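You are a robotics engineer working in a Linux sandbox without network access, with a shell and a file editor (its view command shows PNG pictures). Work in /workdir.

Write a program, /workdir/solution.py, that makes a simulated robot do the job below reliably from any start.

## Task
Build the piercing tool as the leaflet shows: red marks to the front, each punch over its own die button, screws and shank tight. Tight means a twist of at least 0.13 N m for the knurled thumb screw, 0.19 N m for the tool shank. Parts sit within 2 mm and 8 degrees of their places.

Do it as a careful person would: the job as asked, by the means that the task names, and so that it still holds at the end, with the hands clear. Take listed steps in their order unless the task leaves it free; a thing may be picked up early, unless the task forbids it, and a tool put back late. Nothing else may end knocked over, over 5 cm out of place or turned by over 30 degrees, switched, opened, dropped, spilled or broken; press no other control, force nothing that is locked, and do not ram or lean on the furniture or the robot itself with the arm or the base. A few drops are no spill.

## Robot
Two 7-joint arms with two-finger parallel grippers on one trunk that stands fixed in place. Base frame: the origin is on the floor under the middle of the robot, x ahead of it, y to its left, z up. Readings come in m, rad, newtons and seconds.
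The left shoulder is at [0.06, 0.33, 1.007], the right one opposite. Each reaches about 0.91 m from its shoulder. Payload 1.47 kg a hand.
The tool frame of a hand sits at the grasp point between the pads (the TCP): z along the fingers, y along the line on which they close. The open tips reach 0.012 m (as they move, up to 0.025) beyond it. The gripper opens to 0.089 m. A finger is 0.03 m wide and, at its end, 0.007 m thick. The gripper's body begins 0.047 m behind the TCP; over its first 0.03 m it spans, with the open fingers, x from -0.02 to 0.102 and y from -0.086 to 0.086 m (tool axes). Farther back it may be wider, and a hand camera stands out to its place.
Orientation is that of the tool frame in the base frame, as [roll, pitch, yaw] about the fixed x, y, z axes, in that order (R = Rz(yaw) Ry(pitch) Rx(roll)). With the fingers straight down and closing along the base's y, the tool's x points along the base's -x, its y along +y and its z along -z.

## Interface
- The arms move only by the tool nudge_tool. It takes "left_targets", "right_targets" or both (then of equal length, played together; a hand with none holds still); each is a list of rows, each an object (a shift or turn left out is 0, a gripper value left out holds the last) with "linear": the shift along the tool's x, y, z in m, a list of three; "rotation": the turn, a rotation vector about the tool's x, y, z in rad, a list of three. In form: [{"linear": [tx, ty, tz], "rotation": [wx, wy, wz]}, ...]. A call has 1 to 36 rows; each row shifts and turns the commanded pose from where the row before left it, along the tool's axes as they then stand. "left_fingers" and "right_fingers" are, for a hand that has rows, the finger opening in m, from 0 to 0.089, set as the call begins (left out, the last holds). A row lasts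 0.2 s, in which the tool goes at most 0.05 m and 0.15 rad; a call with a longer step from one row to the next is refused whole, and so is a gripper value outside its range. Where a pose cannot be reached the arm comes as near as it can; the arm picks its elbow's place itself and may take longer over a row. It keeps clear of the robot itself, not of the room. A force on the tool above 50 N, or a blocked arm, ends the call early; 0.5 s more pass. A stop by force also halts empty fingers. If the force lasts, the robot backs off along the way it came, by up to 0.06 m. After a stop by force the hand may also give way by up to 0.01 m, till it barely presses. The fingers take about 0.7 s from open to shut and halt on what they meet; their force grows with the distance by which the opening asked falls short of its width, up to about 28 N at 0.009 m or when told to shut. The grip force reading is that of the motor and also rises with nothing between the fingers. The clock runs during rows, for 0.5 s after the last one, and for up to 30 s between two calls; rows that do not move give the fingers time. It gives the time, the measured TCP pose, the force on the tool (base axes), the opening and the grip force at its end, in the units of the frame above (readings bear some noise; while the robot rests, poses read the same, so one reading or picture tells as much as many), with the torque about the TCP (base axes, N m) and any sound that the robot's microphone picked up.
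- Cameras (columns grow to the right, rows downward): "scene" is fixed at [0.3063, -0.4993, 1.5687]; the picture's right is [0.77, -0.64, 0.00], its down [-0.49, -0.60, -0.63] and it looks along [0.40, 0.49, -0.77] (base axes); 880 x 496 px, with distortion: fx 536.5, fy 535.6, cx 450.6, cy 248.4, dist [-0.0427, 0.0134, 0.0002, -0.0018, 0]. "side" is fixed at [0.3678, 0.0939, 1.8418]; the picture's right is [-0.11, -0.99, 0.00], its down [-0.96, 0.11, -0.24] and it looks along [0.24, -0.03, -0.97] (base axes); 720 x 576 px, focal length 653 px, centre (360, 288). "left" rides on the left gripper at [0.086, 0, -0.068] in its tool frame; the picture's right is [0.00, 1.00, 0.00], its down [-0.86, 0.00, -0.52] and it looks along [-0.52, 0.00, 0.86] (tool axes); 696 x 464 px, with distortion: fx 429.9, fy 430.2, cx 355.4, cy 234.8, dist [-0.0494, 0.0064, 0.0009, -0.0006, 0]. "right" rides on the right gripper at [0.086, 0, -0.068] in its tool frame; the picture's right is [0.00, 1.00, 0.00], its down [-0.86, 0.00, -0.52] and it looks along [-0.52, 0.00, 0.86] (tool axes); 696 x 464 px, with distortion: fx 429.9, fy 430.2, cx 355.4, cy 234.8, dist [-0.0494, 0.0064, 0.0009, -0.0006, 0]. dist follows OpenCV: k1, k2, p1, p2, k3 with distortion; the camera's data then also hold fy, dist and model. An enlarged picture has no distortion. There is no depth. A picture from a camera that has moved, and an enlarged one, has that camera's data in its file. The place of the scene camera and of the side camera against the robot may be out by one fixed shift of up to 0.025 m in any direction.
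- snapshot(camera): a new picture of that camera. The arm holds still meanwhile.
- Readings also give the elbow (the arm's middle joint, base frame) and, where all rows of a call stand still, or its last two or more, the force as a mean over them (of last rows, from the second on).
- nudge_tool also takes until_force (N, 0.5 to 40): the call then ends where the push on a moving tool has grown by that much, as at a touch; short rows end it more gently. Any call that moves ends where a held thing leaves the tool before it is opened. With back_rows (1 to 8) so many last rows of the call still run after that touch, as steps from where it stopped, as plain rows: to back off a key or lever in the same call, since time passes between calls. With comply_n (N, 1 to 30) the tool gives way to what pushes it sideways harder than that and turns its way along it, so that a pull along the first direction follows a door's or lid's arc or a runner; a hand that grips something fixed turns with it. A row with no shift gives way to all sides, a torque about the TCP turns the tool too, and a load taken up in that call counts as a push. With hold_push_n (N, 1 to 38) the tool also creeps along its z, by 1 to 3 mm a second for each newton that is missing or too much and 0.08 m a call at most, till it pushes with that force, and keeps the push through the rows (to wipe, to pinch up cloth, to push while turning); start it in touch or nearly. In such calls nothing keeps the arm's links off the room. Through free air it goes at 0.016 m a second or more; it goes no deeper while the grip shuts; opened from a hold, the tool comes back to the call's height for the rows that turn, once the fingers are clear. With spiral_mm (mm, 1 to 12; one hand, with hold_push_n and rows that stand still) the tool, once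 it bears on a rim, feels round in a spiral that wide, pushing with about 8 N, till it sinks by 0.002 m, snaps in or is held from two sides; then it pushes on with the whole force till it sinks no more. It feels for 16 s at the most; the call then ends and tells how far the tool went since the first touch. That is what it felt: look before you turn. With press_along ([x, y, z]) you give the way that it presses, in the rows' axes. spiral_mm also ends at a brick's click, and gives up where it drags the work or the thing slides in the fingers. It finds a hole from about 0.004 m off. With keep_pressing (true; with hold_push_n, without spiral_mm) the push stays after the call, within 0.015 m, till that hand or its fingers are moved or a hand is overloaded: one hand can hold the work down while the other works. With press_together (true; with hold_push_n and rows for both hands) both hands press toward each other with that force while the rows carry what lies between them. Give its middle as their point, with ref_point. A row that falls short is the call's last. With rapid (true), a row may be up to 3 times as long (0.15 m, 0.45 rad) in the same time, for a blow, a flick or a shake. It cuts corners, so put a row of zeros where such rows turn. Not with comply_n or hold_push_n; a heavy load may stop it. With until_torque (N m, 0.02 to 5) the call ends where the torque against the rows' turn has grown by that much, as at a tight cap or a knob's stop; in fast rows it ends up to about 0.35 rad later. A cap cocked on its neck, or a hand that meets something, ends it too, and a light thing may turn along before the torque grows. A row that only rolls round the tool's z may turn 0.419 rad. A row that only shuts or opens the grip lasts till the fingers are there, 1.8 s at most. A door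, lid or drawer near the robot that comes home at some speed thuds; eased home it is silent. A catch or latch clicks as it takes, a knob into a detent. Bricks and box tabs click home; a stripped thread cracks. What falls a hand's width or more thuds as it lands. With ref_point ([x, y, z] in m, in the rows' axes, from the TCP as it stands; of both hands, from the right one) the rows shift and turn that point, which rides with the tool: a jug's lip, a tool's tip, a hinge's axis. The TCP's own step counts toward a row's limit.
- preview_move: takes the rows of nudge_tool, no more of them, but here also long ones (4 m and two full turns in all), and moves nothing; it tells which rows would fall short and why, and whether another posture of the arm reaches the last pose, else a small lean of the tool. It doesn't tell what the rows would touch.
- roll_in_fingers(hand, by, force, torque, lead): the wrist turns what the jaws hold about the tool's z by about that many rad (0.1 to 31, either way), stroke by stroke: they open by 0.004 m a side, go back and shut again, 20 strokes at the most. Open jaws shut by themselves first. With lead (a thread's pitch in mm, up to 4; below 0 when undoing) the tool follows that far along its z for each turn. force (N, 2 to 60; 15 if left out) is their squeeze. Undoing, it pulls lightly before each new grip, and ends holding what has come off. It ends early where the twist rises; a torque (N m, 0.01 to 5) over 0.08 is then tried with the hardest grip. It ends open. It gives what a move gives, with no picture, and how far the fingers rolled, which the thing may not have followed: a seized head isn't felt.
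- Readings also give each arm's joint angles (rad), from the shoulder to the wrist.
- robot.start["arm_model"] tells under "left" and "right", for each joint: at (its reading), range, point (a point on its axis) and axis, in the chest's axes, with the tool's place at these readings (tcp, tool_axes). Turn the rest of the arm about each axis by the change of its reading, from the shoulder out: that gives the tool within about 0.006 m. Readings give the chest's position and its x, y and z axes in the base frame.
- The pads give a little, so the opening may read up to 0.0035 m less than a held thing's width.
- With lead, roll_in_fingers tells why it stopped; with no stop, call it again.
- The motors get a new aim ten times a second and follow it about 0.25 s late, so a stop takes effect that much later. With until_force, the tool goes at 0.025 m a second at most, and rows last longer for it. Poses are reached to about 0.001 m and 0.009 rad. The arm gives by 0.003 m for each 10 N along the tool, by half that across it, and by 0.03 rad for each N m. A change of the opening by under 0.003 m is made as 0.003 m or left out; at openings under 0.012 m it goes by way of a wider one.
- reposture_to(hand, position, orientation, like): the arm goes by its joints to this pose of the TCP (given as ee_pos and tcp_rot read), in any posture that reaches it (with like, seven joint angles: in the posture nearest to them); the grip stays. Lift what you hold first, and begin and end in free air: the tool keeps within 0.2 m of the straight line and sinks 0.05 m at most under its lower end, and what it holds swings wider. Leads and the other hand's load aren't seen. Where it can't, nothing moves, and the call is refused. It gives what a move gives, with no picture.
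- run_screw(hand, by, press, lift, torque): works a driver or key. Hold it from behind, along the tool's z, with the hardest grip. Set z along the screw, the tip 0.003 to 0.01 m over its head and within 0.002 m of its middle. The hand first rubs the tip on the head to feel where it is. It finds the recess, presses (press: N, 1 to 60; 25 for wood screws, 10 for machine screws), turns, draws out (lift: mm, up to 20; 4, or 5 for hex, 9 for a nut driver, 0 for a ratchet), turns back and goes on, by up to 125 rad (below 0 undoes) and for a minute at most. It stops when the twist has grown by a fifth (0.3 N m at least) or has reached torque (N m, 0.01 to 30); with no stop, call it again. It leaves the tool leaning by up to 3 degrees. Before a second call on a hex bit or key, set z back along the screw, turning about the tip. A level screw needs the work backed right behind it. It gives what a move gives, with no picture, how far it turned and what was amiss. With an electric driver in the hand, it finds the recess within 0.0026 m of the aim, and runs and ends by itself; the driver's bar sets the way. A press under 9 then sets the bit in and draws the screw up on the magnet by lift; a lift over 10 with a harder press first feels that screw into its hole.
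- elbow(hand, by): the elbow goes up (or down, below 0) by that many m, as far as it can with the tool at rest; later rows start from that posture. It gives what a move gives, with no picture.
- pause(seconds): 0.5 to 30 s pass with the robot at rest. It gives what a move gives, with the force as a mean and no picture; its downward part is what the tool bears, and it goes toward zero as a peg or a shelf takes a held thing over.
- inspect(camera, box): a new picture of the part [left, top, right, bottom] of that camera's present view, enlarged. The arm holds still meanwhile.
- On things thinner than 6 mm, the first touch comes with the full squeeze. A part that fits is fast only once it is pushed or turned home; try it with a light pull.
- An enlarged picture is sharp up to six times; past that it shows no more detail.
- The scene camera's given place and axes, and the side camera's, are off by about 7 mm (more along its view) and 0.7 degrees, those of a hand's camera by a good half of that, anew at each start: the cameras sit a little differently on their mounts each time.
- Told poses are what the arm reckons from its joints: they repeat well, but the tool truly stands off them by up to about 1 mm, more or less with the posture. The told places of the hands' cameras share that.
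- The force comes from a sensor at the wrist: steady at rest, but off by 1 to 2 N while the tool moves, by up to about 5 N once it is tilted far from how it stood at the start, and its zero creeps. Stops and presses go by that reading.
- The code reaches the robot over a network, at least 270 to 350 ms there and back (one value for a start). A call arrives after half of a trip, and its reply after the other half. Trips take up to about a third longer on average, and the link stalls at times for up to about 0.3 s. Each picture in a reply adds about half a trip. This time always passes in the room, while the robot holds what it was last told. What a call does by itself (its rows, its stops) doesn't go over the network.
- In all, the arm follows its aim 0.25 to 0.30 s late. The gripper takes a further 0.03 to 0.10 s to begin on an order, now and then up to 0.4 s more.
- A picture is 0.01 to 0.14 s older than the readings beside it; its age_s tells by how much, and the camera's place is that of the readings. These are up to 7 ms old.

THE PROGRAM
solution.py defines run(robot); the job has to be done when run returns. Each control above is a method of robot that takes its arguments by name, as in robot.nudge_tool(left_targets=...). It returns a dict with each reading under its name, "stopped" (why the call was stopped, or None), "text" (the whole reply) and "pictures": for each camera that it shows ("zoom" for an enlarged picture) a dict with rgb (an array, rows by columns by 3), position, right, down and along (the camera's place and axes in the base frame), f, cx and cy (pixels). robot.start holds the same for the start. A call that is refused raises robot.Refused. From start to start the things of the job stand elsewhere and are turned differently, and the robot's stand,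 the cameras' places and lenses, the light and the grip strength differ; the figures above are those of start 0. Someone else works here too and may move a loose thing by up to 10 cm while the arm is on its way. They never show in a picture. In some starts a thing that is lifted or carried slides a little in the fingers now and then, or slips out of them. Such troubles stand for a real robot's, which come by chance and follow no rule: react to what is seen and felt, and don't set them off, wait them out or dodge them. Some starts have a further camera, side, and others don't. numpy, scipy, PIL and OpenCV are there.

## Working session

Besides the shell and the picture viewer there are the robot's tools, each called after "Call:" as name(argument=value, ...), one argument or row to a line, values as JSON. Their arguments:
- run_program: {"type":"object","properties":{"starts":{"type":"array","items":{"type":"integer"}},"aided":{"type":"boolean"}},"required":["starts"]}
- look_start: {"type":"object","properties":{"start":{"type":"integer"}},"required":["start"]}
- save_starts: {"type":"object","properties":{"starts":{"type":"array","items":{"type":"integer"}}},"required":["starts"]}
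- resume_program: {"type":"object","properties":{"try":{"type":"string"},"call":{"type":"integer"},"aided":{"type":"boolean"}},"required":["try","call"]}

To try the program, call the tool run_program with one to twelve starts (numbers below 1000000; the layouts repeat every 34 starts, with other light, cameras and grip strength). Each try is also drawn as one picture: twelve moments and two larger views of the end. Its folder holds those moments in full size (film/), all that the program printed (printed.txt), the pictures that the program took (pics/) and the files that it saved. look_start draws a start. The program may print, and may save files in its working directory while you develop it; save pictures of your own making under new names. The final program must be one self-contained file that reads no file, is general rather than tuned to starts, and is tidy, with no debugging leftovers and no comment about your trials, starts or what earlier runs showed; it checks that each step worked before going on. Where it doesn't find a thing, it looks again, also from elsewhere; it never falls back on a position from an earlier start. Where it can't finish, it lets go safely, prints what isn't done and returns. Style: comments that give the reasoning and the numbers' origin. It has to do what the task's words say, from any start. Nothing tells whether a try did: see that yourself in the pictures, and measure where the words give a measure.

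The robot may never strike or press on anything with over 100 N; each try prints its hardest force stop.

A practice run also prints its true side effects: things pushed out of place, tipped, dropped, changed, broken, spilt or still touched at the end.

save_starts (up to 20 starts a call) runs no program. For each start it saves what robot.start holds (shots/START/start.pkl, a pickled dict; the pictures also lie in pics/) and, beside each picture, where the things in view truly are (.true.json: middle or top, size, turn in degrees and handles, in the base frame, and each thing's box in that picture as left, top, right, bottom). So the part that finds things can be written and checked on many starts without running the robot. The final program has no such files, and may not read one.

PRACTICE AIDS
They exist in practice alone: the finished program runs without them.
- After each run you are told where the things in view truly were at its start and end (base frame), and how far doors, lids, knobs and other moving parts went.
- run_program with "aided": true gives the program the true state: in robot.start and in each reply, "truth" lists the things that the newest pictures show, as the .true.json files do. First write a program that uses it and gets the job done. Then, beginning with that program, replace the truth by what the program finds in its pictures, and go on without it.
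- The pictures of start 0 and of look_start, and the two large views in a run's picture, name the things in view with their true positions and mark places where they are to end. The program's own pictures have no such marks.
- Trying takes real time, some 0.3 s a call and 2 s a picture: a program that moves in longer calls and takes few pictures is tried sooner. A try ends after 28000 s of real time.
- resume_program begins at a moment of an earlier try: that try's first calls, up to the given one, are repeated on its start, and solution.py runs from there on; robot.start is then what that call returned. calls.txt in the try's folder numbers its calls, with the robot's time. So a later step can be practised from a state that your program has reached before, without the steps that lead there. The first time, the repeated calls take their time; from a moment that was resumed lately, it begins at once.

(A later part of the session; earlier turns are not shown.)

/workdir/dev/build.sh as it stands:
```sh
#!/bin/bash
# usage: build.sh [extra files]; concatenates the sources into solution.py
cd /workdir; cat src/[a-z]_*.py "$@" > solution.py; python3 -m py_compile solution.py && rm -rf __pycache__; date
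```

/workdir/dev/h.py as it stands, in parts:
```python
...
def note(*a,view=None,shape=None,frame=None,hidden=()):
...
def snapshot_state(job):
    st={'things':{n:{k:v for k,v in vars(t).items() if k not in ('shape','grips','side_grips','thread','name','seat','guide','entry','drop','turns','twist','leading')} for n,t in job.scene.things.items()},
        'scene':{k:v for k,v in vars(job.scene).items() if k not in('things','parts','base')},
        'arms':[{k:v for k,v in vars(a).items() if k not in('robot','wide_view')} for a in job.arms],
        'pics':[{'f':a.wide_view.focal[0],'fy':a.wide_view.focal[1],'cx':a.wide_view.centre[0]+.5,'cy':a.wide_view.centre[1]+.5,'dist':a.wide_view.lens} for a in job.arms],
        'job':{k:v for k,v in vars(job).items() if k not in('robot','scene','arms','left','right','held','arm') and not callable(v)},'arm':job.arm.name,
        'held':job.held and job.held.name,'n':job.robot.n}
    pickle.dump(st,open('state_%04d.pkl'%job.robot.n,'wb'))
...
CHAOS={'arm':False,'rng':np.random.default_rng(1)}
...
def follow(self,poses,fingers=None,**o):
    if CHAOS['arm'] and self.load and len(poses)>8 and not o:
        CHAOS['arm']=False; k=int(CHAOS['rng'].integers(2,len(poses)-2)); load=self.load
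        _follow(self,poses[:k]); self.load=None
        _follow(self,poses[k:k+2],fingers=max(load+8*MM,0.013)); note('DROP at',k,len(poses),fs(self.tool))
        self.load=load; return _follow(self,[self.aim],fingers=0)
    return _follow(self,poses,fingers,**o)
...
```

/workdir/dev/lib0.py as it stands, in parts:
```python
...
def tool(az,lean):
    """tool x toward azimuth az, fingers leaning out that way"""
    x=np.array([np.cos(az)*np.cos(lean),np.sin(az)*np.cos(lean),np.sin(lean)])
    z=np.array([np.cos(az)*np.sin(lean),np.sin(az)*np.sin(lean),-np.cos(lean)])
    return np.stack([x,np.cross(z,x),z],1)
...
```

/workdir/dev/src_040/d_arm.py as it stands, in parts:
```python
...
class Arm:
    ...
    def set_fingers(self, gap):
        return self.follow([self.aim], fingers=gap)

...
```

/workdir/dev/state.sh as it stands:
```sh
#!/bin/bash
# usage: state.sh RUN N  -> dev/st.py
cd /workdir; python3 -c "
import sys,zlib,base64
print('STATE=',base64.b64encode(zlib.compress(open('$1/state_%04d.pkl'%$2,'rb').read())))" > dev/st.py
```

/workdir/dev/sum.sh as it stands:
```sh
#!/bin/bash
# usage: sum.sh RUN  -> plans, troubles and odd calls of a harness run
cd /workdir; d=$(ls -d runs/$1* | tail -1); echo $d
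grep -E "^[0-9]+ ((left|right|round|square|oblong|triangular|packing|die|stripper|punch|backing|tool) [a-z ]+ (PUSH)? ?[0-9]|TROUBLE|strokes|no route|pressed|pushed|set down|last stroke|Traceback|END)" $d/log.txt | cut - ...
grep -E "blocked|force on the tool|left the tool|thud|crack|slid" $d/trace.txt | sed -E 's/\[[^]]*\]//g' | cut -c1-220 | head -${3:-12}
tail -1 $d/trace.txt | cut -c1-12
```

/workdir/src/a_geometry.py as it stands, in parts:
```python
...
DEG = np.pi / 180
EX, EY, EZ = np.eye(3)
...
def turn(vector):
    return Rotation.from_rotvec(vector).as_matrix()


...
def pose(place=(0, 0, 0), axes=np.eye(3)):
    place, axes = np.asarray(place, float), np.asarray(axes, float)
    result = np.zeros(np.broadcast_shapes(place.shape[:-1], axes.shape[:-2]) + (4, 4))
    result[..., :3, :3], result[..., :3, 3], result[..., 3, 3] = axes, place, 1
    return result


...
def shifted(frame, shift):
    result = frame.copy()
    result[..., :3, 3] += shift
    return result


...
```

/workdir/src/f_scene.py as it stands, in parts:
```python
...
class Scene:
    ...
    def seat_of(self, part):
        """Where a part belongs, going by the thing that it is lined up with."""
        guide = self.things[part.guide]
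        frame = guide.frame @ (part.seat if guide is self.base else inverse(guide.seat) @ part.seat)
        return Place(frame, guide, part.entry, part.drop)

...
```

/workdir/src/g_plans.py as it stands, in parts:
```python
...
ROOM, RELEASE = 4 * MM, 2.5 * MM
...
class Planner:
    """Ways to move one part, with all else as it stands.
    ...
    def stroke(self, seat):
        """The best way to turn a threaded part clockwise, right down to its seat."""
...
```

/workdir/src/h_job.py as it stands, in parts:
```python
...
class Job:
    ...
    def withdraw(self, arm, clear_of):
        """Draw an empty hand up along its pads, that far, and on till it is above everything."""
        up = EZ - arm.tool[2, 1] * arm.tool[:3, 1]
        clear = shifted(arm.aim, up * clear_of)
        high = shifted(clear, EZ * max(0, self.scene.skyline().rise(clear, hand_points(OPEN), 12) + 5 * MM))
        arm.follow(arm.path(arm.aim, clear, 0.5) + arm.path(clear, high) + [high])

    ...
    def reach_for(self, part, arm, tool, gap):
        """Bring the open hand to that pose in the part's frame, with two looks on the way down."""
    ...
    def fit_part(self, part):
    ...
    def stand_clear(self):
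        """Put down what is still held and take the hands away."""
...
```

```bash
cd /workdir; for d in runs/0{3,4}*; do [ -f $d/log.txt ] && grep -E "last stroke" $d/log.txt | while read n rest; do echo -n "$(basename $d) $n: "; grep -E "^($((n-1))|$n|$((n+1))) " $d/trace.txt | sed -E 's/.*T \[([^]]*)\] gap ([0-9.]+).*/\1 g\2/' | awk '{printf "%s %s | ", $3,$4}'; grep -E "stroke [0-9]+ turned" $d/log.txt | awk -v n=$n '$1<n{a[++k]=$5; if($3==0){s=0}; s+=$5} END{print a[k-2],a[k-1],a[k],"total",s}'; done; done; ls dev/e*.py; head -30 dev/e9.py dev/e10.py dev/e11.py | cut -c1-200
```

```text
035_start4 414: 0.01 g0.0196 | 0.17 g0.0192 | -0.01 g0.0285 | 120 117 3 total 1800
035_start4 523: 0.04 g0.0196 | 0.18 g0.0192 | 0.01 g0.0285 | 120 118 3 total 1801
035_start4 797: 0.04 g0.0248 | 0.3 g0.0248 | 0.04 g0.0333 | 160 11 4 total 1455
036_start0 477: -0.04 g0.0191 | 0.12 g0.0191 | 0.03 g0.0284 | 70 60 1 total 1811
036_start0 625: -0.06 g0.0196 | 0.19 g0.02 | -0.01 g0.0275 | 119 0 1 total 2298
041_start3 466: -0.03 g0.02 | 0.01 g0.0196 | 0.03 g0.0284 | 70 13 19 total 1852
041_start3 577: 0.16 g0.02 | 0.19 g0.02 | 0.08 g0.0276 | 120 20 1 total 1821
041_start3 869: 0. g0.0244 | 0.19 g0.0248 | 0.03 g0.0332 | 130 47 11 total 1488
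dev/e1.py
dev/e10.py
dev/e11.py
dev/e12.py
dev/e13.py
dev/e14.py
dev/e2.py
dev/e3.py
dev/e4.py
dev/e5.py
dev/e6.py
dev/e7.py
dev/e8.py
dev/e9.py
dev/ed.py
==> dev/e9.py <==
AZ={'round':(130,),'square':(30,),'oblong':(50,),'triangular':(50,)}
DEPTH=(7,5.5)
@guarded
def run(job):
    sc=job.scene; r=job.robot
    if sc.base.frame is None: job.survey()
    for part in sc.parts[:4]:
        if part.done: continue
        if not job.fit_part(part): return
    def tr(tag,part,arm,frame):
        v=arm.look(carry(frame,part.shape.hull),12*MM); t=r.truth.get(part.name,{})
        note(tag,part.name,'TRUE yaw',t.get('yaw'),t.get('tilt'),t.get('centre'),arm.force,arm.torque,view=v)
    def let_go(arm,frame):
        part,width=job.held,arm.load
        tr('before',part,arm,frame)
        arm.load,job.held,part.frame=None,None,frame
        arm.set_fingers(max(width+2*RELEASE,13*MM))
        tr('after',part,arm,frame)
        job.withdraw(arm,job.rise_over(part,arm.tool,width))
        tr('up',part,arm,frame)
    job.let_go=let_go
    for part in sc.parts[4:8]:
        kind=part.name.split()[0]
        part.grips=grips(17,13,DEPTH,np.isin(np.rint(AZIMUTHS/DEG),AZ[kind]))
        pl=Planner(job.arms,sc,part); seat=sc.seat_of(part)
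        plan=pl.carry(pl.holding(part.frame)[0],seat,*pl.holding(seat.frame,RELEASE,seat.drop))
        note(part.name,desc(plan,part))
        if np.isinf(plan.cost): continue
        job.take(part,plan); tr('taken',part,plan.arm,plan.arm.tool@job.in_hand); job.insert(part,plan); part.done=part.seated=True
        snapshot_state(job)

==> dev/e10.py <==
@guarded
def run(job):
    sc=job.scene; r=job.robot; arm=job.right; part=sc.things['triangular die button']
    g=grips(17,13,(7,),leans=(35,))[0]
    def true():
        arm.look(carry(part.frame,part.shape.hull),12*MM); t=r.truth[part.name]; return t['yaw'],np.array(t['centre'])
    job.reach_for(part,arm,at_mm(yaw=90*DEG)@g.tool,0.025); y,c=true(); off=part.frame[:3,3]-c
    for az in list(range(90,185,5))+list(range(175,85,-10)):
        part.frame=pose(np.r_[(c+off)[:2],part.frame[2,3]],turn(EZ*y*DEG)); goal=part.frame@at_mm(yaw=az*DEG)@g.tool
        arm.move(shifted(goal,EZ*0.012)); arm.move(goal,0.5); arm.set_fingers(0); gap=arm.gap
        arm.lift(0.0083); y1,_=true(); arm.set_fingers(0.023); y2,c=true()
        note('AZ',az,'gap',gap,'grip %+d release %+d'%(y1-y,y2-y1),y2,c); y=y2
        arm.set_fingers(0.027)

==> dev/e11.py <==
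AZ={'round':(130,),'square':(30,),'oblong':(50,),'triangular':(50,)}
DEPTH=(7,5.5); PRE=2.0
@guarded
def run(job):
    sc=job.scene; r=job.robot
    def tr(tag,part,arm,frame):
        v=arm.look(carry(frame,part.shape.hull),12*MM); t=r.truth.get(part.name,{})
        note(tag,part.name,'TRUE yaw',t.get('yaw'),t.get('tilt'),t.get('centre'),arm.force,view=v); return t['yaw']+90
    def let_go(arm,frame):
        part,width=job.held,arm.load; f0=arm.force; was=arm.aim
        arm.follow([shifted(arm.aim,-frame[:3,1]*PRE*MM)]*2); note('preload',arm.force-f0,ds(was,arm.tool))
        arm.load,job.held,part.frame=None,None,frame
        arm.set_fingers(max(width+2*RELEASE,13*MM))
        job.withdraw(arm,job.rise_over(part,arm.tool,width))
    job.let_go=let_go
    for part in sc.parts[4:8]:
        kind=part.name.split()[0]
        keep=part.grips
        part.grips=grips(17,13,DEPTH,np.isin(np.rint(AZIMUTHS/DEG),AZ[kind]))
        pl=Planner(job.arms,sc,part); seat=sc.seat_of(part)
        plan=pl.carry(pl.holding(part.frame)[0],seat,*pl.holding(seat.frame,RELEASE,seat.drop))
        if np.isinf(plan.cost):
            part.grips=keep; plan=job.plan(part)
        note(part.name,desc(plan,part)); arm=plan.arm
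        job.take(part,plan); job.insert(part,plan); part.done=part.seated=True
        yaw=tr('up',part,arm,part.frame); up=arm.aim
        frame=sc.things[part.guide].frame@arm.offsets[part.guide]@inverse(sc.things[part.guide].frame)@part.frame
        axes=(frame@plan.tool)[:3,:3]
        edge=np.array([-np.sign(axes[2,0])*15*MM,0,tip_reach(0)])
        def at(z,a=0): R=turn(a*DEG*EZ)@axes; return pose(carry(frame,np.array([0,0,14+z])*MM)-R@edge,R)
```

```bash
cd /workdir; cp -r src dev/src_041; cat > dev/e15.py <<'E'
def probe(job,part,steps=22):
    sc=job.scene; seat=shifted(sc.seat_of(part).frame,-EZ*part.thread); stroke=Planner(job.arms,sc,part).stroke(seat); arm=stroke.arm; gap=stroke.width+2*ROOM
    part.frame=pose(part.frame[:3,3],seat[:3,:3]); job.reach_for(part,arm,stroke.tool,gap)
    def at(a): return pose(part.frame[:3,3],turn(-a*DEG*EZ)@seat[:3,:3])@stroke.tool
    def tw(): return arm.torque[2]+np.cross(arm.tool[:3,3]-part.frame[:3,3],arm.force)[2]
    t0=tw(); arm.set_fingers(0); out=[(0,round(tw()-t0,2),arm.gap)]
    for k in range(1,steps):
        arm.follow([at(2.5*k)]); out.append((2.5*k,round(tw()-t0,2),arm.gap))
    arm.set_fingers(gap); out.append(('open',round(tw()-t0,2),0))
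    note('PROBE',part.name,' '.join('%s:%.2f/%.1f'%(a,b,c*1e3) for a,b,c in out)); job.withdraw(arm,0.03)
@guarded
def run(job):
    sc=job.scene
    probe(job,sc.things['left thumb screw'])
    CHAOS['rng']=np.random.default_rng(5)
    for part in sc.parts:
        if part.done: continue
        snapshot_state(job); CHAOS['arm']=not part.is_plate
        ok=job.fit_part(part); CHAOS['arm']=False
        if ok and part.twist: probe(job,part)
        if not ok: break
    snapshot_state(job); job.stand_clear(); print('undone',[p.name for p in job.scene.parts if not p.done][:2])
E
ls runs/041_start3/state*| tr '\n' ' '; dev/state.sh runs/041_start3 468 && dev/build.sh dev/st.py dev/h.py dev/e15.py
```

```text
runs/041_start3/state_0038.pkl runs/041_start3/state_0063.pkl runs/041_start3/state_0086.pkl runs/041_start3/state_0106.pkl runs/041_start3/state_0146.pkl runs/041_start3/state_0171.pkl runs/041_start3/state_0194.pkl runs/041_start3/state_0222.pkl runs/041_start3/state_0249.pkl runs/041_start3/state_0304.pkl runs/041_start3/state_0468.pkl runs/041_start3/state_0579.pkl runs/041_start3/state_0616.pkl runs/041_start3/state_0639.pkl runs/041_start3/state_0660.pkl runs/041_start3/state_0681.pkl runs/041_start3/state_0703.pkl runs/041_start3/state_0727.pkl runs/041_start3/state_0748.pkl runs/041_start3/state_0781.pkl runs/041_start3/state_0871.pkl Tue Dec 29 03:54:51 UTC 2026
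```

Call:
resume_program(
  try="041_start3",
  call=468,
  aided=true,
)

```text
start 3: the program ran to its end; ended at 1277 s after 161 calls; force stops 0; side effects: none; picture: runs/042_start3/film.png
truly, at the start (base frame, m): packing plate middle [0.551, 0.335, 0.761], turned -86.0 degrees; die plate middle [0.637, 0.34, 0.764], turned -86.0 degrees; stripper plate middle [0.784, 0.365, 0.764], turned 118.0 degrees; punch holder middle [0.771, 0.212, 0.757], turned 15.0 degrees; backing plate middle [0.572, 0.155, 0.762], turned -124.0 degrees; round die button middle [0.566, -0.137, 0.77], turned -96.0 degrees; round punch middle [0.625, -0.144, 0.772], turned -96.0 degrees; square die button middle [0.561, -0.187, 0.77], turned -96.0 degrees; square punch middle [0.619, -0.193, 0.772], turned -96.0 degrees; oblong die button middle [0.555, -0.237, 0.77], turned -96.0 degrees; oblong punch middle [0.614, -0.243, 0.772], turned -96.0 degrees; triangular die button middle [0.55, -0.286, 0.77], turned -96.0 degrees; triangular punch middle [0.609, -0.293, 0.772], turned -96.0 degrees; dowel pin middle [0.679, -0.15, 0.769], turned -96.0 degrees; die spring middle [0.739, -0.156, 0.792], turned -96.0 degrees; dowel pin middle [0.674, -0.199, 0.769], turned -96.0 degrees
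truly, at the end (base frame, m): packing plate middle [0.711, 0.03, 0.765], turned -90.0 degrees; die plate middle [0.712, 0.029, 0.774], turned -90.0 degrees; stripper plate middle [0.712, 0.03, 0.787], turned -90.0 degrees; punch holder middle [0.771, 0.212, 0.757], turned 15.0 degrees; backing plate middle [0.572, 0.155, 0.762], turned -124.0 degrees; round die button middle [0.713, 0.072, 0.774], turned -87.0 degrees; round punch middle [0.625, -0.144, 0.772], turned -96.0 degrees; square die button middle [0.713, 0.049, 0.774], turned -89.0 degrees; square punch middle [0.619, -0.193, 0.772], turned -96.0 degrees; oblong die button middle [0.713, 0.01, 0.774], turned -93.0 degrees; oblong punch middle [0.614, -0.243, 0.772], turned -96.0 degrees; triangular die button middle [0.712, -0.014, 0.774], turned -91.0 degrees; triangular punch middle [0.609, -0.293, 0.772], turned -96.0 degrees; dowel pin middle [0.693, 0.061, 0.774], turned -124.0 degrees; die spring middle [0.739, -0.156, 0.792], turned -96.0 degrees; dowel pin middle [0.73, -0.019, 0.774], turned -125.0 degrees
right thumb screw: it slipped out of the fingers
right thumb screw: no hand can get at it
right thumb screw: no hand can get at it
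right thumb screw: no hand can get at it
right thumb screw: no hand can get at it
right thumb screw: no hand can get at it
right thumb screw: no hand can get at it
right thumb screw: no hand can get at it
undone ['right thumb screw', 'left die spring']
```

```bash
cd /workdir; dev/sum.sh 042 170 6; grep -E "PROBE|DROP|found" runs/042*/log.txt | cut -c1-420
```

```text
runs/042_start3
498 right thumb screw  0.1 r az100 l15 at [ 0  0 41] w20 d0.0 spare 188 75 tw -1 19 to [693  -1 761] y0
510 TROUBLE right thumb screw it slipped out of the fingers
527 TROUBLE right thumb screw no hand can get at it
542 TROUBLE right thumb screw no hand can get at it
563 TROUBLE right thumb screw no hand can get at it
584 TROUBLE right thumb screw no hand can get at it
600 TROUBLE right thumb screw no hand can get at it
612 TROUBLE right thumb screw no hand can get at it
628 TROUBLE right thumb screw no hand can get at it
629 END
509 1035.7 nudge r 2 {'right_fingers': 0.0276}   F  T  gap 0.0276 heard: thud
629 1276.6 n
497 PROBE left thumb screw 0:0.01/20.0 2.5:0.14/20.0 5.0:0.11/20.0 7.5:0.08/19.6 10.0:0.07/19.6 12.5:0.08/19.6 15.0:0.14/19.2 17.5:0.17/19.6 20.0:0.18/19.6 22.5:0.20/19.6 25.0:0.20/20.0 27.5:0.14/20.0 30.0:0.14/20.0 32.5:0.14/20.0 35.0:0.11/20.0 37.5:0.08/19.6 40.0:0.01/19.6 42.5:0.07/19.6 45.0:0.09/19.2 47.5:0.19/19.6 50.0:0.20/19.6 52.5:0.19/19.6 open:0.01/0.0
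509 DROP at 11 18 [679.1 -69.2 922.2] yaw 8.75 tilt 165.06
527 found 0.66 [ 806.8 -115.7  748.8] yaw 47.58 tilt 90.24
542 found 0.63 [ 807.  -115.3  749.1] yaw 22.55 tilt 90.55
563 found 0.65 [ 806.5 -116.4  748.9] yaw -30.39 tilt 90.38
584 found 0.65 [ 806.6 -115.8  748.5] yaw 115.64 tilt 89.85
600 found 0.65 [ 806.7 -116.   748.8] yaw 38.23 tilt 90.20
612 found 0.62 [ 806.6 -116.4  748.9] yaw 24.38 tilt 90.37
628 found 0.65 [ 806.9 -115.4  749. ] yaw -2.25 tilt 90.45
```

```bash
cd /workdir; ls; ls dev; wc src/*.py; ls runs | tail -8
```

```text
dev
pics
runs
shots
solution.py
src
start0
v
build.sh
common.py
dry.py
dryall.sh
e1.py
e10.py
e11.py
e12.py
e13.py
e14.py
e15.py
e2.py
e3.py
e4.py
e5.py
e6.py
e7.py
e8.py
e9.py
ed.py
h.py
k1.py
kin0.py
layouts.pkl
lib0.py
m1.py
m10.py
m11.py
m12.py
m13.py
m14.py
m15.py
m16.py
m17.py
m18.py
m19.py
m2.py
m20.py
m21.py
m22.py
m23.py
m24.py
m25.py
m26.py
m27.py
m28.py
m29.py
m3.py
m30.py
m31.py
m32.py
m33.py
m34.py
m35.py
m36.py
m37.py
m38.py
m39.py
m4.py
m40.py
m41.py
m42.py
m43.py
m44.py
m45.py
m5.py
m6.py
m7.py
m8.py
m9.py
mont.py
src_027
src_030
src_040
src_041
st.py
state.sh
sum.sh
true35.pkl
true41.pkl
   224   1064   8712 src/a_geometry.py
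   217   1642  11933 src/b_parts.py
   302   2145  16086 src/c_vision.py
   289   1929  15458 src/d_arm.py
   125   1051   7198 src/e_grips.py
   211   1628  12559 src/f_scene.py
   277   2279  17533 src/g_plans.py
   510   3341  27618 src/h_job.py
  2155  15079 117097 total
037_start8
037_start9
038_start35
038_start41
039_start35
040_start41
041_start3
042_start3
```

```bash
cd /workdir; cat src/a_geometry.py src/b_parts.py
```

```text
from collections import namedtuple
from contextlib import suppress
from copy import copy
from itertools import islice, product

import cv2
import numpy as np
from scipy import fft, ndimage
from scipy.optimize import least_squares
from scipy.spatial.transform import Rotation

MM = 0.001
DEG = np.pi / 180
EX, EY, EZ = np.eye(3)


class Trouble(Exception):
    """A step did not work out as planned."""


# ---------------------------------------------------------------- geometry
# A pose is a 4 x 4 matrix; stacks of poses have leading axes.

def turn(vector):
    return Rotation.from_rotvec(vector).as_matrix()


def turn_vector(matrix):
    return Rotation.from_matrix(matrix).as_rotvec()


def pose(place=(0, 0, 0), axes=np.eye(3)):
    place, axes = np.asarray(place, float), np.asarray(axes, float)
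    result = np.zeros(np.broadcast_shapes(place.shape[:-1], axes.shape[:-2]) + (4, 4))
    result[..., :3, :3], result[..., :3, 3], result[..., 3, 3] = axes, place, 1
    return result


def at_mm(x=0, y=0, z=0, yaw=0):
    return pose(np.array([x, y, z]) * MM, turn(EZ * yaw))


def inverse(frame):
    axes = np.swapaxes(frame[..., :3, :3], -1, -2)
    return pose(-(axes @ frame[..., :3, 3:])[..., 0], axes)


def carry(frame, points):
    """Points given in a frame, in the coordinates that the frame is given in."""
    return np.asarray(points) @ frame[:3, :3].T + frame[:3, 3]


def shifted(frame, shift):
    result = frame.copy()
    result[..., :3, 3] += shift
    return result


def turned_about(frame, point, vector):
    axes = turn(vector)
    return pose(point - axes @ point, axes) @ frame


def unit(vectors):
    return vectors / (np.linalg.norm(vectors, axis=-1, keepdims=True) + 1e-12)


def wrap(angle, period=2 * np.pi):
    return (angle + period / 2) % period - period / 2


def yaw_of(frame):
    return np.arctan2(frame[..., 1, 0], frame[..., 0, 0])


def tilt_of(frame):
    return np.arccos(np.clip(frame[..., 2, 2], -1, 1))


def on_floor(frame, height):
    """The level pose under a frame, at that height."""
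    return pose([*frame[:2, 3], height], turn(yaw_of(frame) * EZ))


def changed(frame, change):
    """A pose shifted along and turned about its own axes by six numbers."""
    return frame @ pose(change[:3], turn(change[3:]))


def difference(one, other):
    """The six numbers that change one pose into the other."""
    step = inverse(one) @ other
    return np.r_[step[:3, 3], turn_vector(step[:3, :3])]


def spread_in(frame, doubt):
    """Doubts along and about the axes that a frame is given in, as a covariance in its own."""
    back = inverse(frame)
    axes = back[:3, :3]
    adjoint = np.block([[axes, np.cross(back[:3, 3], axes.T).T], [np.zeros((3, 3)), axes]])
    return adjoint @ np.diag(np.square(doubt)) @ adjoint.T


def spread_about(frame, point, doubt):
    """The same for doubts about a point of the frame's own."""
    return spread_in(shifted(frame, -carry(frame, point)), doubt)


def apart(one, other):
    """Distance and angle between two poses."""
    return np.linalg.norm(difference(one, other).reshape(2, 3), axis=1)


def leaning(azimuth, lean):
    """Tool axes with the fingers down, leaning toward azimuth, the camera on that side."""
    azimuth, lean = np.broadcast_arrays(azimuth, lean)
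    out = np.stack([np.cos(azimuth), np.sin(azimuth), 0 * azimuth], -1)
    cos, sin = np.cos(lean)[..., None], np.sin(lean)[..., None]
    x, z = cos * out + sin * EZ, sin * out - cos * EZ
    return np.stack([x, np.cross(z, x), z], -1)


class Solid:
    """A box, or a cylinder about its z, for clearances and lines of sight."""

    def __init__(self, frame, half, round_=False):
        self.frame, self.half, self.round = frame, np.asarray(half, float), round_

    def moved(self, frame):
        return Solid(frame @ self.frame, self.half, self.round)

    def distance(self, points):
        local = np.abs((points - self.frame[:3, 3]) @ self.frame[:3, :3])
        if self.round:
            local = np.stack([np.hypot(local[..., 0], local[..., 1]), local[..., 2]], -1)
        over = local - (self.half[1:] if self.round else self.half)
        return np.linalg.norm(np.maximum(over, 0), axis=-1) + np.minimum(over.max(-1), 0)

    def cut(self, starts, rays, grow=0.0):
        """At what share of their length rays enter and leave the solid, grown by that much."""
        start = (starts - self.frame[:3, 3]) @ self.frame[:3, :3]
        ray = rays @ self.frame[:3, :3] + 1e-9
        half = self.half + grow
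        one, other = (-half - start) / ray, (half - start) / ray
        enter, leave = np.minimum(one, other).max(-1), np.maximum(one, other).min(-1)
        if self.round:
            start, ray = start[..., :2], ray[..., :2]
            square = (ray ** 2).sum(-1)
            middle = -(ray * start).sum(-1) / square
            spread = middle ** 2 - ((start ** 2).sum(-1) - half[0] ** 2) / square
            spread = np.where(spread > 0, np.sqrt(np.abs(spread)), -np.inf)
            enter, leave = np.maximum(enter, middle - spread), np.minimum(leave, middle + spread)
        return enter, leave

    def hides(self, eye, points, grow):
        enter, leave = self.cut(eye, points - eye, grow)
        return np.maximum(enter, 0) < np.minimum(leave, 1)

    def surface(self, spacing):
        """Points all over the solid's surface."""
        least = 3 if self.round else 2
        lines = [np.linspace(-h, h, max(least, int(np.ceil(2 * h / spacing)) + 1)) for h in self.half]
        grid = np.stack(np.meshgrid(*lines, indexing='ij'), -1).reshape(-1, 3)
        grid = grid[(np.abs(grid) > self.half - 1e-9).any(1)]
        if self.round:
            flat = grid[:, :2]
            flat *= (np.abs(flat).max(1) / (np.linalg.norm(flat, axis=1) + 1e-12))[:, None]
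        return carry(self.frame, grid)


def box(x, y, z):
    """A box between pairs of limits in mm."""
    limits = np.array([x, y, z], float) * MM
    return Solid(pose(limits.mean(1)), np.abs(limits[:, 1] - limits[:, 0]) / 2)


def post(diameter, z, x=0, y=0):
    """An upright cylinder; measures in mm."""
    half = np.array([diameter, diameter, z[1] - z[0]]) * MM / 2
    return Solid(at_mm(x, y, (z[0] + z[1]) / 2), half, True)


class Relief:
    """The height of all that stands on the table, on a grid of 1 mm.

    What lies above the relief can be reached, and left again, straight from above.
    """
    CORNER, SIZE = np.array([0.25, -0.75]), np.array([900, 1500])

    def __init__(self, solids, floor):
        heights = np.full(self.SIZE, floor, np.float32)
        for solid in solids:
            middle = solid.frame[:2, 3] - self.CORNER
            extent = np.abs(solid.frame[:2, :3]) @ solid.half
            low, high = np.clip(np.array([middle - extent, middle + extent]) / MM + [[0], [2]],
                                0, self.SIZE).astype(int)
            cells = np.moveaxis(np.mgrid[low[0]:high[0], low[1]:high[1]], 0, -1)
            enter, leave = solid.cut(np.insert(cells * MM + self.CORNER, 2, 0, -1), EZ)
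            patch = heights[low[0]:high[0], low[1]:high[1]]
            np.maximum(patch, np.where(enter < leave, leave, floor), out=patch)
        self.widened = {0: heights}

    def ground(self, x, y):
        """The height at these places of what is broad enough to bear a small part."""
        broad = cv2.morphologyEx(self.widened[0], cv2.MORPH_OPEN, np.ones((21, 21)))
        cells = [((value - start) / MM).astype(np.float32) for value, start in zip((x, y), self.CORNER)]
        return cv2.remap(broad, cells[1], cells[0], cv2.INTER_NEAREST, borderMode=cv2.BORDER_REPLICATE)

    def rise(self, frames, points, clearance):
        """How far each frame must rise for its points to clear all within so many mm sideways."""
        if clearance not in self.widened:
            # A square and a diamond together widen by a regular octagon.
            square = round(0.41 * clearance)
            heights = cv2.dilate(self.widened[0], np.ones((2 * square + 1,) * 2))
            self.widened[clearance] = cv2.dilate(
                heights, cv2.getStructuringElement(cv2.MORPH_CROSS, (3, 3)), iterations=clearance - square)
        grid = (shifted(frames, -np.r_[self.CORNER, 0]).reshape(-1, 4, 4)[:, :3] / MM).astype(np.float32)
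        points = np.insert(points, 3, 1, 1).T.astype(np.float32)
        result = np.zeros(len(grid))
        for first in range(0, len(grid), 100):
            x, y, z = np.swapaxes(grid[first:first + 100] @ points, 0, 1)
            under = cv2.remap(self.widened[clearance], y, x, cv2.INTER_NEAREST, borderMode=cv2.BORDER_REPLICATE)
            result[first:first + 100] = (under - z * MM).max(1)
        return result.reshape(frames.shape[:-2])


# ---------------------------------------------------------------- the parts
# Measures are in mm, taken from enlarged pictures of the parts. In the frame of
# a part x runs to the right and y to the rear as the leaflet shows it; the
# origin is the middle of its underside (of the top face for the base and the tray).

def circle(diameter, x=0, y=0):
    angles = np.linspace(0, 2 * np.pi, 48, endpoint=False)
    return np.stack([np.cos(angles), np.sin(angles)], 1) * diameter / 2 + [x, y]


def chamfered(length, width, chamfer, x=0):
    a, b, c = length / 2, width / 2, chamfer
    half = np.array([[a, c - b], [a, b - c], [a - c, b], [c - a, b]])
    return np.vstack([half, -half]) + [x, 0]


def flatted(diameter, flat, x=0):
    """A circle with a flat at its front, as the die buttons and their seats have."""
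    points = circle(diameter, x)
    points[:, 1] = np.maximum(points[:, 1], -flat)
    return points


def profile(kind, play, x=0):
    """The cutting profile of a punch, widened all round by play."""
    corners, radius = {'round': ([[0, 0]], 5), 'oblong': ([[0, 3], [0, -3]], 3),
                       'square': ([[4, 4], [-4, 4], [-4, -4], [4, -4]], 0.5),
                       'triangular': ([[0, 4.3], [-4.2, -3.2], [4.2, -3.2]], 0.8)}[kind]
    points = (np.array(corners)[:, None] + circle(2 * (radius + play))).reshape(-1, 2)
    return cv2.convexHull(points.astype(np.float32))[:, 0] + np.array([x, 0.0])


def straight_sides(outline):
    """The ends of an outline's straight sides."""
    sides = np.stack([outline, np.roll(outline, 1, 0)], 1)
    return list(sides[np.linalg.norm(sides[:, 0] - sides[:, 1], axis=1) > 4])


def ribbed(diameter, heights, upright):
    """Points and directions of the ribs on a round wall: a knurl's upright ones, or a spring's coils."""
    points = np.vstack([np.insert(circle(diameter)[::2], 2, z, 1) for z in heights]) * MM
    return points, np.tile(EZ, (len(points), 1)) if upright else unit(np.cross(EZ, points))


RED, WARM, GREY, BLUE, BLACK = range(5)


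class Shape:
    """What a thing looks like and the room that it takes.

    loops: (outline, height) of level edges, the top one first. walls: (outline, low, high)
    of upright walls, which show their two sides and the near half of their lower edge.
    mark: the middle of the red mark. hue: the colour of its top, and of its walls.
    lines: the ends of short, straight edges on the top, which tell how it is turned.
    grain: ribs, whose direction is known but not their place.
    """

    def __init__(self, solids, loops, walls=(), mark=None, hue=GREY, lines=(), grain=()):
        self.solids, self.walls, self.hue, self.grain = solids, walls, hue, grain
        self.lines = [np.insert(ends, 2, loops[0][1], 1) * MM for ends in lines]
        self.mark = None if mark is None else (mark + np.outer([-3, 0, 3], EX)) * MM
        points, tangents, index = [], [], []
        for number, (corners, z) in enumerate(list(loops) + [wall[:2] for wall in walls]):
            closed = np.vstack([corners, corners[:1]])
            run = np.r_[0, np.cumsum(np.linalg.norm(np.diff(closed, axis=0), axis=1))]
            # Long outlines are sampled more thinly, so that the holes keep their say.
            count = int(np.clip(run[-1] / 1.5, 24, 130))
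            where = (np.arange(count) + 0.5) * run[-1] / count
            on = [np.stack([np.interp(where + ahead, run, closed[:, 0]),
                            np.interp(where + ahead, run, closed[:, 1]), 0 * where + z], 1)
                  for ahead in (0, -0.3, 0.3)]
            points.append(on[0] * MM)
            tangents.append(unit(on[2] - on[1]))
            index.append(np.full(count, number))
        self.points, self.tangents, self.loop = map(np.concatenate, (points, tangents, index))
        self.under = self.loop >= len(loops)
        self.hull = np.vstack([solid.surface(np.inf) for solid in solids])
        self.skin = np.vstack([solid.surface(8 * MM) for solid in solids])
        self.middle = (self.hull.min(0) + self.hull.max(0)) / 2
        # Points that show its colour: a small part may be seen from any side.
        rim = self.loop == 0
        self.face = (0.3 * self.middle + 0.7 * self.skin if walls else
                     self.points[rim] + 3 * MM * np.cross(EZ, self.tangents[rim]))

    def edges(self, eye):
        """Points, directions and loop numbers of the edges that are turned to the eye."""
        facing = (np.cross(self.tangents, EZ) * (eye - self.points)).sum(1) > 0
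        keep = ~self.under | facing | (eye[2] < self.points[:, 2])
        points, tangents, loops = [self.points[keep]], [self.tangents[keep]], [self.loop[keep]]
        for number, (corners, low, high) in enumerate(self.walls):
            sight = (corners - eye[:2] / MM) @ [1, 1j]
            angles = np.angle(sight / sight.mean())
            if np.ptp(angles) < 2:
                heights = np.arange(low + 0.7, high, 1.4)
                for corner in corners[[angles.argmin(), angles.argmax()]]:
                    points.append((np.r_[corner, 0] + heights[:, None] * EZ) * MM)
                    tangents.append(np.tile(EZ, (len(heights), 1)))
                    loops.append(np.full(len(heights), -1 - number))
        return np.vstack(points), np.vstack(tangents), np.concatenate(loops)


STATIONS = {'round': -43, 'square': -20, 'oblong': 20, 'triangular': 43}
DOWEL_HOLES = [(-31, -19), (49, 19)]
SCREW_HOLES = [(-31, 19), (31, -19)]
PILLARS = [-78, 78]
PILLAR_HEIGHT = 100
BASE_HEIGHT = 22
TRAY_HEIGHT = 24


def plate(length, width, height, chamfer, holes, marked=True, solids=(), loops=(), hue=GREY):
    faces = [(outline, height) for outline in [chamfered(length, width, chamfer)] + holes]
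    body = box((-length / 2, length / 2), (-width / 2, width / 2), (0, height))
    return Shape([body, *solids], faces + list(loops),
                 mark=(-47, 2.5 - width / 2, height) if marked else None, hue=hue)


def fixing_holes(dowel=8.7, screw=7):
    return [circle(dowel, *at) for at in DOWEL_HOLES] + [circle(screw, *at) for at in SCREW_HOLES]


def stand(length, width, rail_x, rail_length):
    """A board with two rails, on which plates wait."""
    rails = [box((x - 4, x + 4), (-rail_length / 2, rail_length / 2), (6, 18)) for x in (-rail_x, rail_x)]
    return Shape([box((-length / 2, length / 2), (-width / 2, width / 2), (0, 6))] + rails,
                 [(chamfered(length, width, 4), 6)]
                 + [(chamfered(8, rail_length, 0.1, x), 18) for x in (-rail_x, rail_x)], hue=WARM)


BASE = Shape(
    [box((-100, 100), (-50, 50), (-BASE_HEIGHT, 0)), box((-122, 122), (-12, 12), (-BASE_HEIGHT, -6))]
    + [post(14, (0, PILLAR_HEIGHT), x) for x in PILLARS],
    [(outline, 0) for outline in [chamfered(200, 100, 8)] + fixing_holes(8.2, 6.7)]
    + [(circle(10.2, x), PILLAR_HEIGHT) for x in PILLARS], mark=(-47, -47.5, 0))
PACKING = plate(116, 56, 6, 2, fixing_holes(8.8, 7.1) + [circle(13.5, x) for x in STATIONS.values()])
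DIE = plate(116, 56, 13, 2, fixing_holes() + [flatted(18.7, 7.3, x) for x in STATIONS.values()])
STRIPPER = plate(116, 56, 12, 2, fixing_holes() + [profile(k, 0.75, x) for k, x in STATIONS.items()],
                 hue=WARM)
HOLDER = plate(190, 46, 12, 6,
               [circle(14.5, x) for x in PILLARS] + [profile(k, 0.3, x) for k, x in STATIONS.items()],
               solids=[post(10, (12, 34))], loops=[(circle(9), 34)])
BACKING = plate(190, 36, 8, 6, [circle(15.3, x) for x in PILLARS] + [circle(11.4)], marked=False)
RACK = stand(116, 336, 39, 326)
STAND = stand(120, 60, 41, 46)

DOWEL = Shape([post(8, (2, 45)), post(6, (0, 47))], [(circle(6), 47), (circle(8), 45), (circle(6), 0)],
              [(circle(8), 2, 45)])
SCREW = Shape([post(19.3, (36, 52)), post(6, (0, 36))], [(circle(19.3), 52)],
              [(circle(19.3), 36, 52), (circle(6), 1.5, 36)], hue=BLACK)
SPRING = Shape([post(25.6, (0, 56))], [(circle(25.6), 53.5), (circle(16), 53.5)], [(circle(25.6), 2.5, 53.5)],
               hue=WARM, grain=[ribbed(25.6, range(5, 55, 5), False)])
# Its lower end is knurled and has the threaded hole.
SHANK = Shape([post(25, (0, 38.5)), post(21, (38.5, 42))], [(circle(21), 42), (circle(10), 0)],
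              [(circle(25), 0, 11), (circle(25), 11, 38.5)], grain=[ribbed(25, range(2, 11, 2), True)])
COLOURS = dict(zip(STATIONS, (GREY, WARM, BLUE, BLACK)))
# A button's lower end is stepped.
BUTTONS = {kind: Shape([post(17.4, (1.5, 13), y=0.3), post(14, (0, 13))],
                       [(flatted(17.8, 6.9), 13), (profile(kind, 0.5), 13),
                        (flatted(16.2, 6.1), 0), (profile(kind, 0.7), 0)], [(flatted(18, 7), 1.5, 13)],
                       hue=hue, lines=[[(-4.8, -6.3), (4.8, -6.3)]] + straight_sides(profile(kind, 0.6)))
           for kind, hue in COLOURS.items()}
PUNCHES = {kind: Shape([post(15.9, (44, 51.2)), post(6, (0, 44)), post(14.4, (51.2, 52))],
                       [(circle(14.4), 52), (circle(15.9), 51.2)],
                       [(circle(15.9), 44, 51.2), (profile(kind, 0), 1.5, 44)], hue=hue)
           for kind, hue in COLOURS.items()}

# Where the small parts wait on the tray; the long ones stand 18 mm deep in holes.
COLUMNS = [-75, -25, 25, 75]
TRAY_PLACES = {
    **{f'{kind} die button': (x, -110, 0) for kind, x in zip(STATIONS, COLUMNS)},
    **{f'{kind} punch': (x, -50, -18) for kind, x in zip(STATIONS, COLUMNS)},
    'left dowel pin': (-75, 5, -18), 'right dowel pin': (-25, 5, -18),
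    'left thumb screw': (25, 5, -18), 'right thumb screw': (75, 5, -18),
    'left die spring': (-75, 65, 0), 'right die spring': (-17, 65, 0), 'tool shank': (40, 65, 0)}
TRAY = Shape([box((-100, 100), (-140, 140), (-TRAY_HEIGHT, 0))], [(chamfered(200, 280, 4), 0)])
# The leaflet is known by its foot; it leans back by 29 degrees.
LEAFLET = Shape([box((-225, 225), (0, 100), (0, 310)).moved(pose(axes=turn(-29 * DEG * EX)))],
                [(np.array([[-213, 0], [213, 0]]), 0)])
LEAFLET.face = np.linspace([-0.213, 0.008, 0], [0.213, 0.008, 0], 40)


# ---------------------------------------------------------------- the hand
OPEN = 0.089


def tip_reach(gap):
    """How far the fingertips are beyond the TCP: they swing on links of 55 mm."""
    return (np.sqrt(55 ** 2 - (gap / MM / 2 - 9) ** 2) - 30) * MM


def finger_solids(gap):
    """The fingers and their links in the tool's frame, as the other hand's camera shows them."""
    inner, tip = gap / MM / 2, tip_reach(gap) / MM
    elbow = 59 + 0.38 * (gap / MM - 18) - inner
    pieces = [(15.2, (-0.2, 3), (-42, 0.3)), (16.3, (2, 7), (-42, -1)), (10, (7, 14), (-42, -4)),
              (9, (14, 20), (-45, -22)), (15, (2, 18), (-65, -37)), (8, (14, 32), (-68, -45)),
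              (8, (30, elbow), (-90, -55))]
    return [box((-x, x), side * np.add(y, inner), np.add(z, tip)) for x, y, z in pieces for side in (-1, 1)]


# The two edges of each open pad that the hand camera sees against the room, in a
# frame between the pads with y toward the tips.
PADS = Shape([box((-15, 15), (-19, 19), (z, 1.06 * z)) for z in (-44.45, 44.45)],
             [(np.array(edge), z) for z in (-44.45, 44.45) for edge in ([[-15, 2], [-15, 16]], [[-12, 19], [12, 19]])])
PADS_ON_TOOL = pose(EZ * (tip_reach(OPEN) - 19 * MM), turn(EX * np.pi / 2))
# The gripper's body, its plug, the camera and the wrist, whose knuckle may stand to any side.
HAND_BODY = [box((-23, 31), (-53, 53), (-75, -44)), box((-38, 38), (-53, 53), (-150, -75)),
             box((-59, -30), (-19, 19), (-118, -76)), box((68, 106), (-15, 15), (-110, -60)),
             post(100, (-200, -150)), post(240, (-295, -200))]
BODY_POINTS = np.vstack([solid.surface(22 * MM if solid.round else 11 * MM) for solid in HAND_BODY])


def hand_points(*gaps):
    """Points all over the hand, closer together than the thinnest obstacle, with the fingers at each gap."""
    return np.vstack([BODY_POINTS] + [solid.surface(7 * MM) for gap in gaps for solid in finger_solids(gap)])
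```

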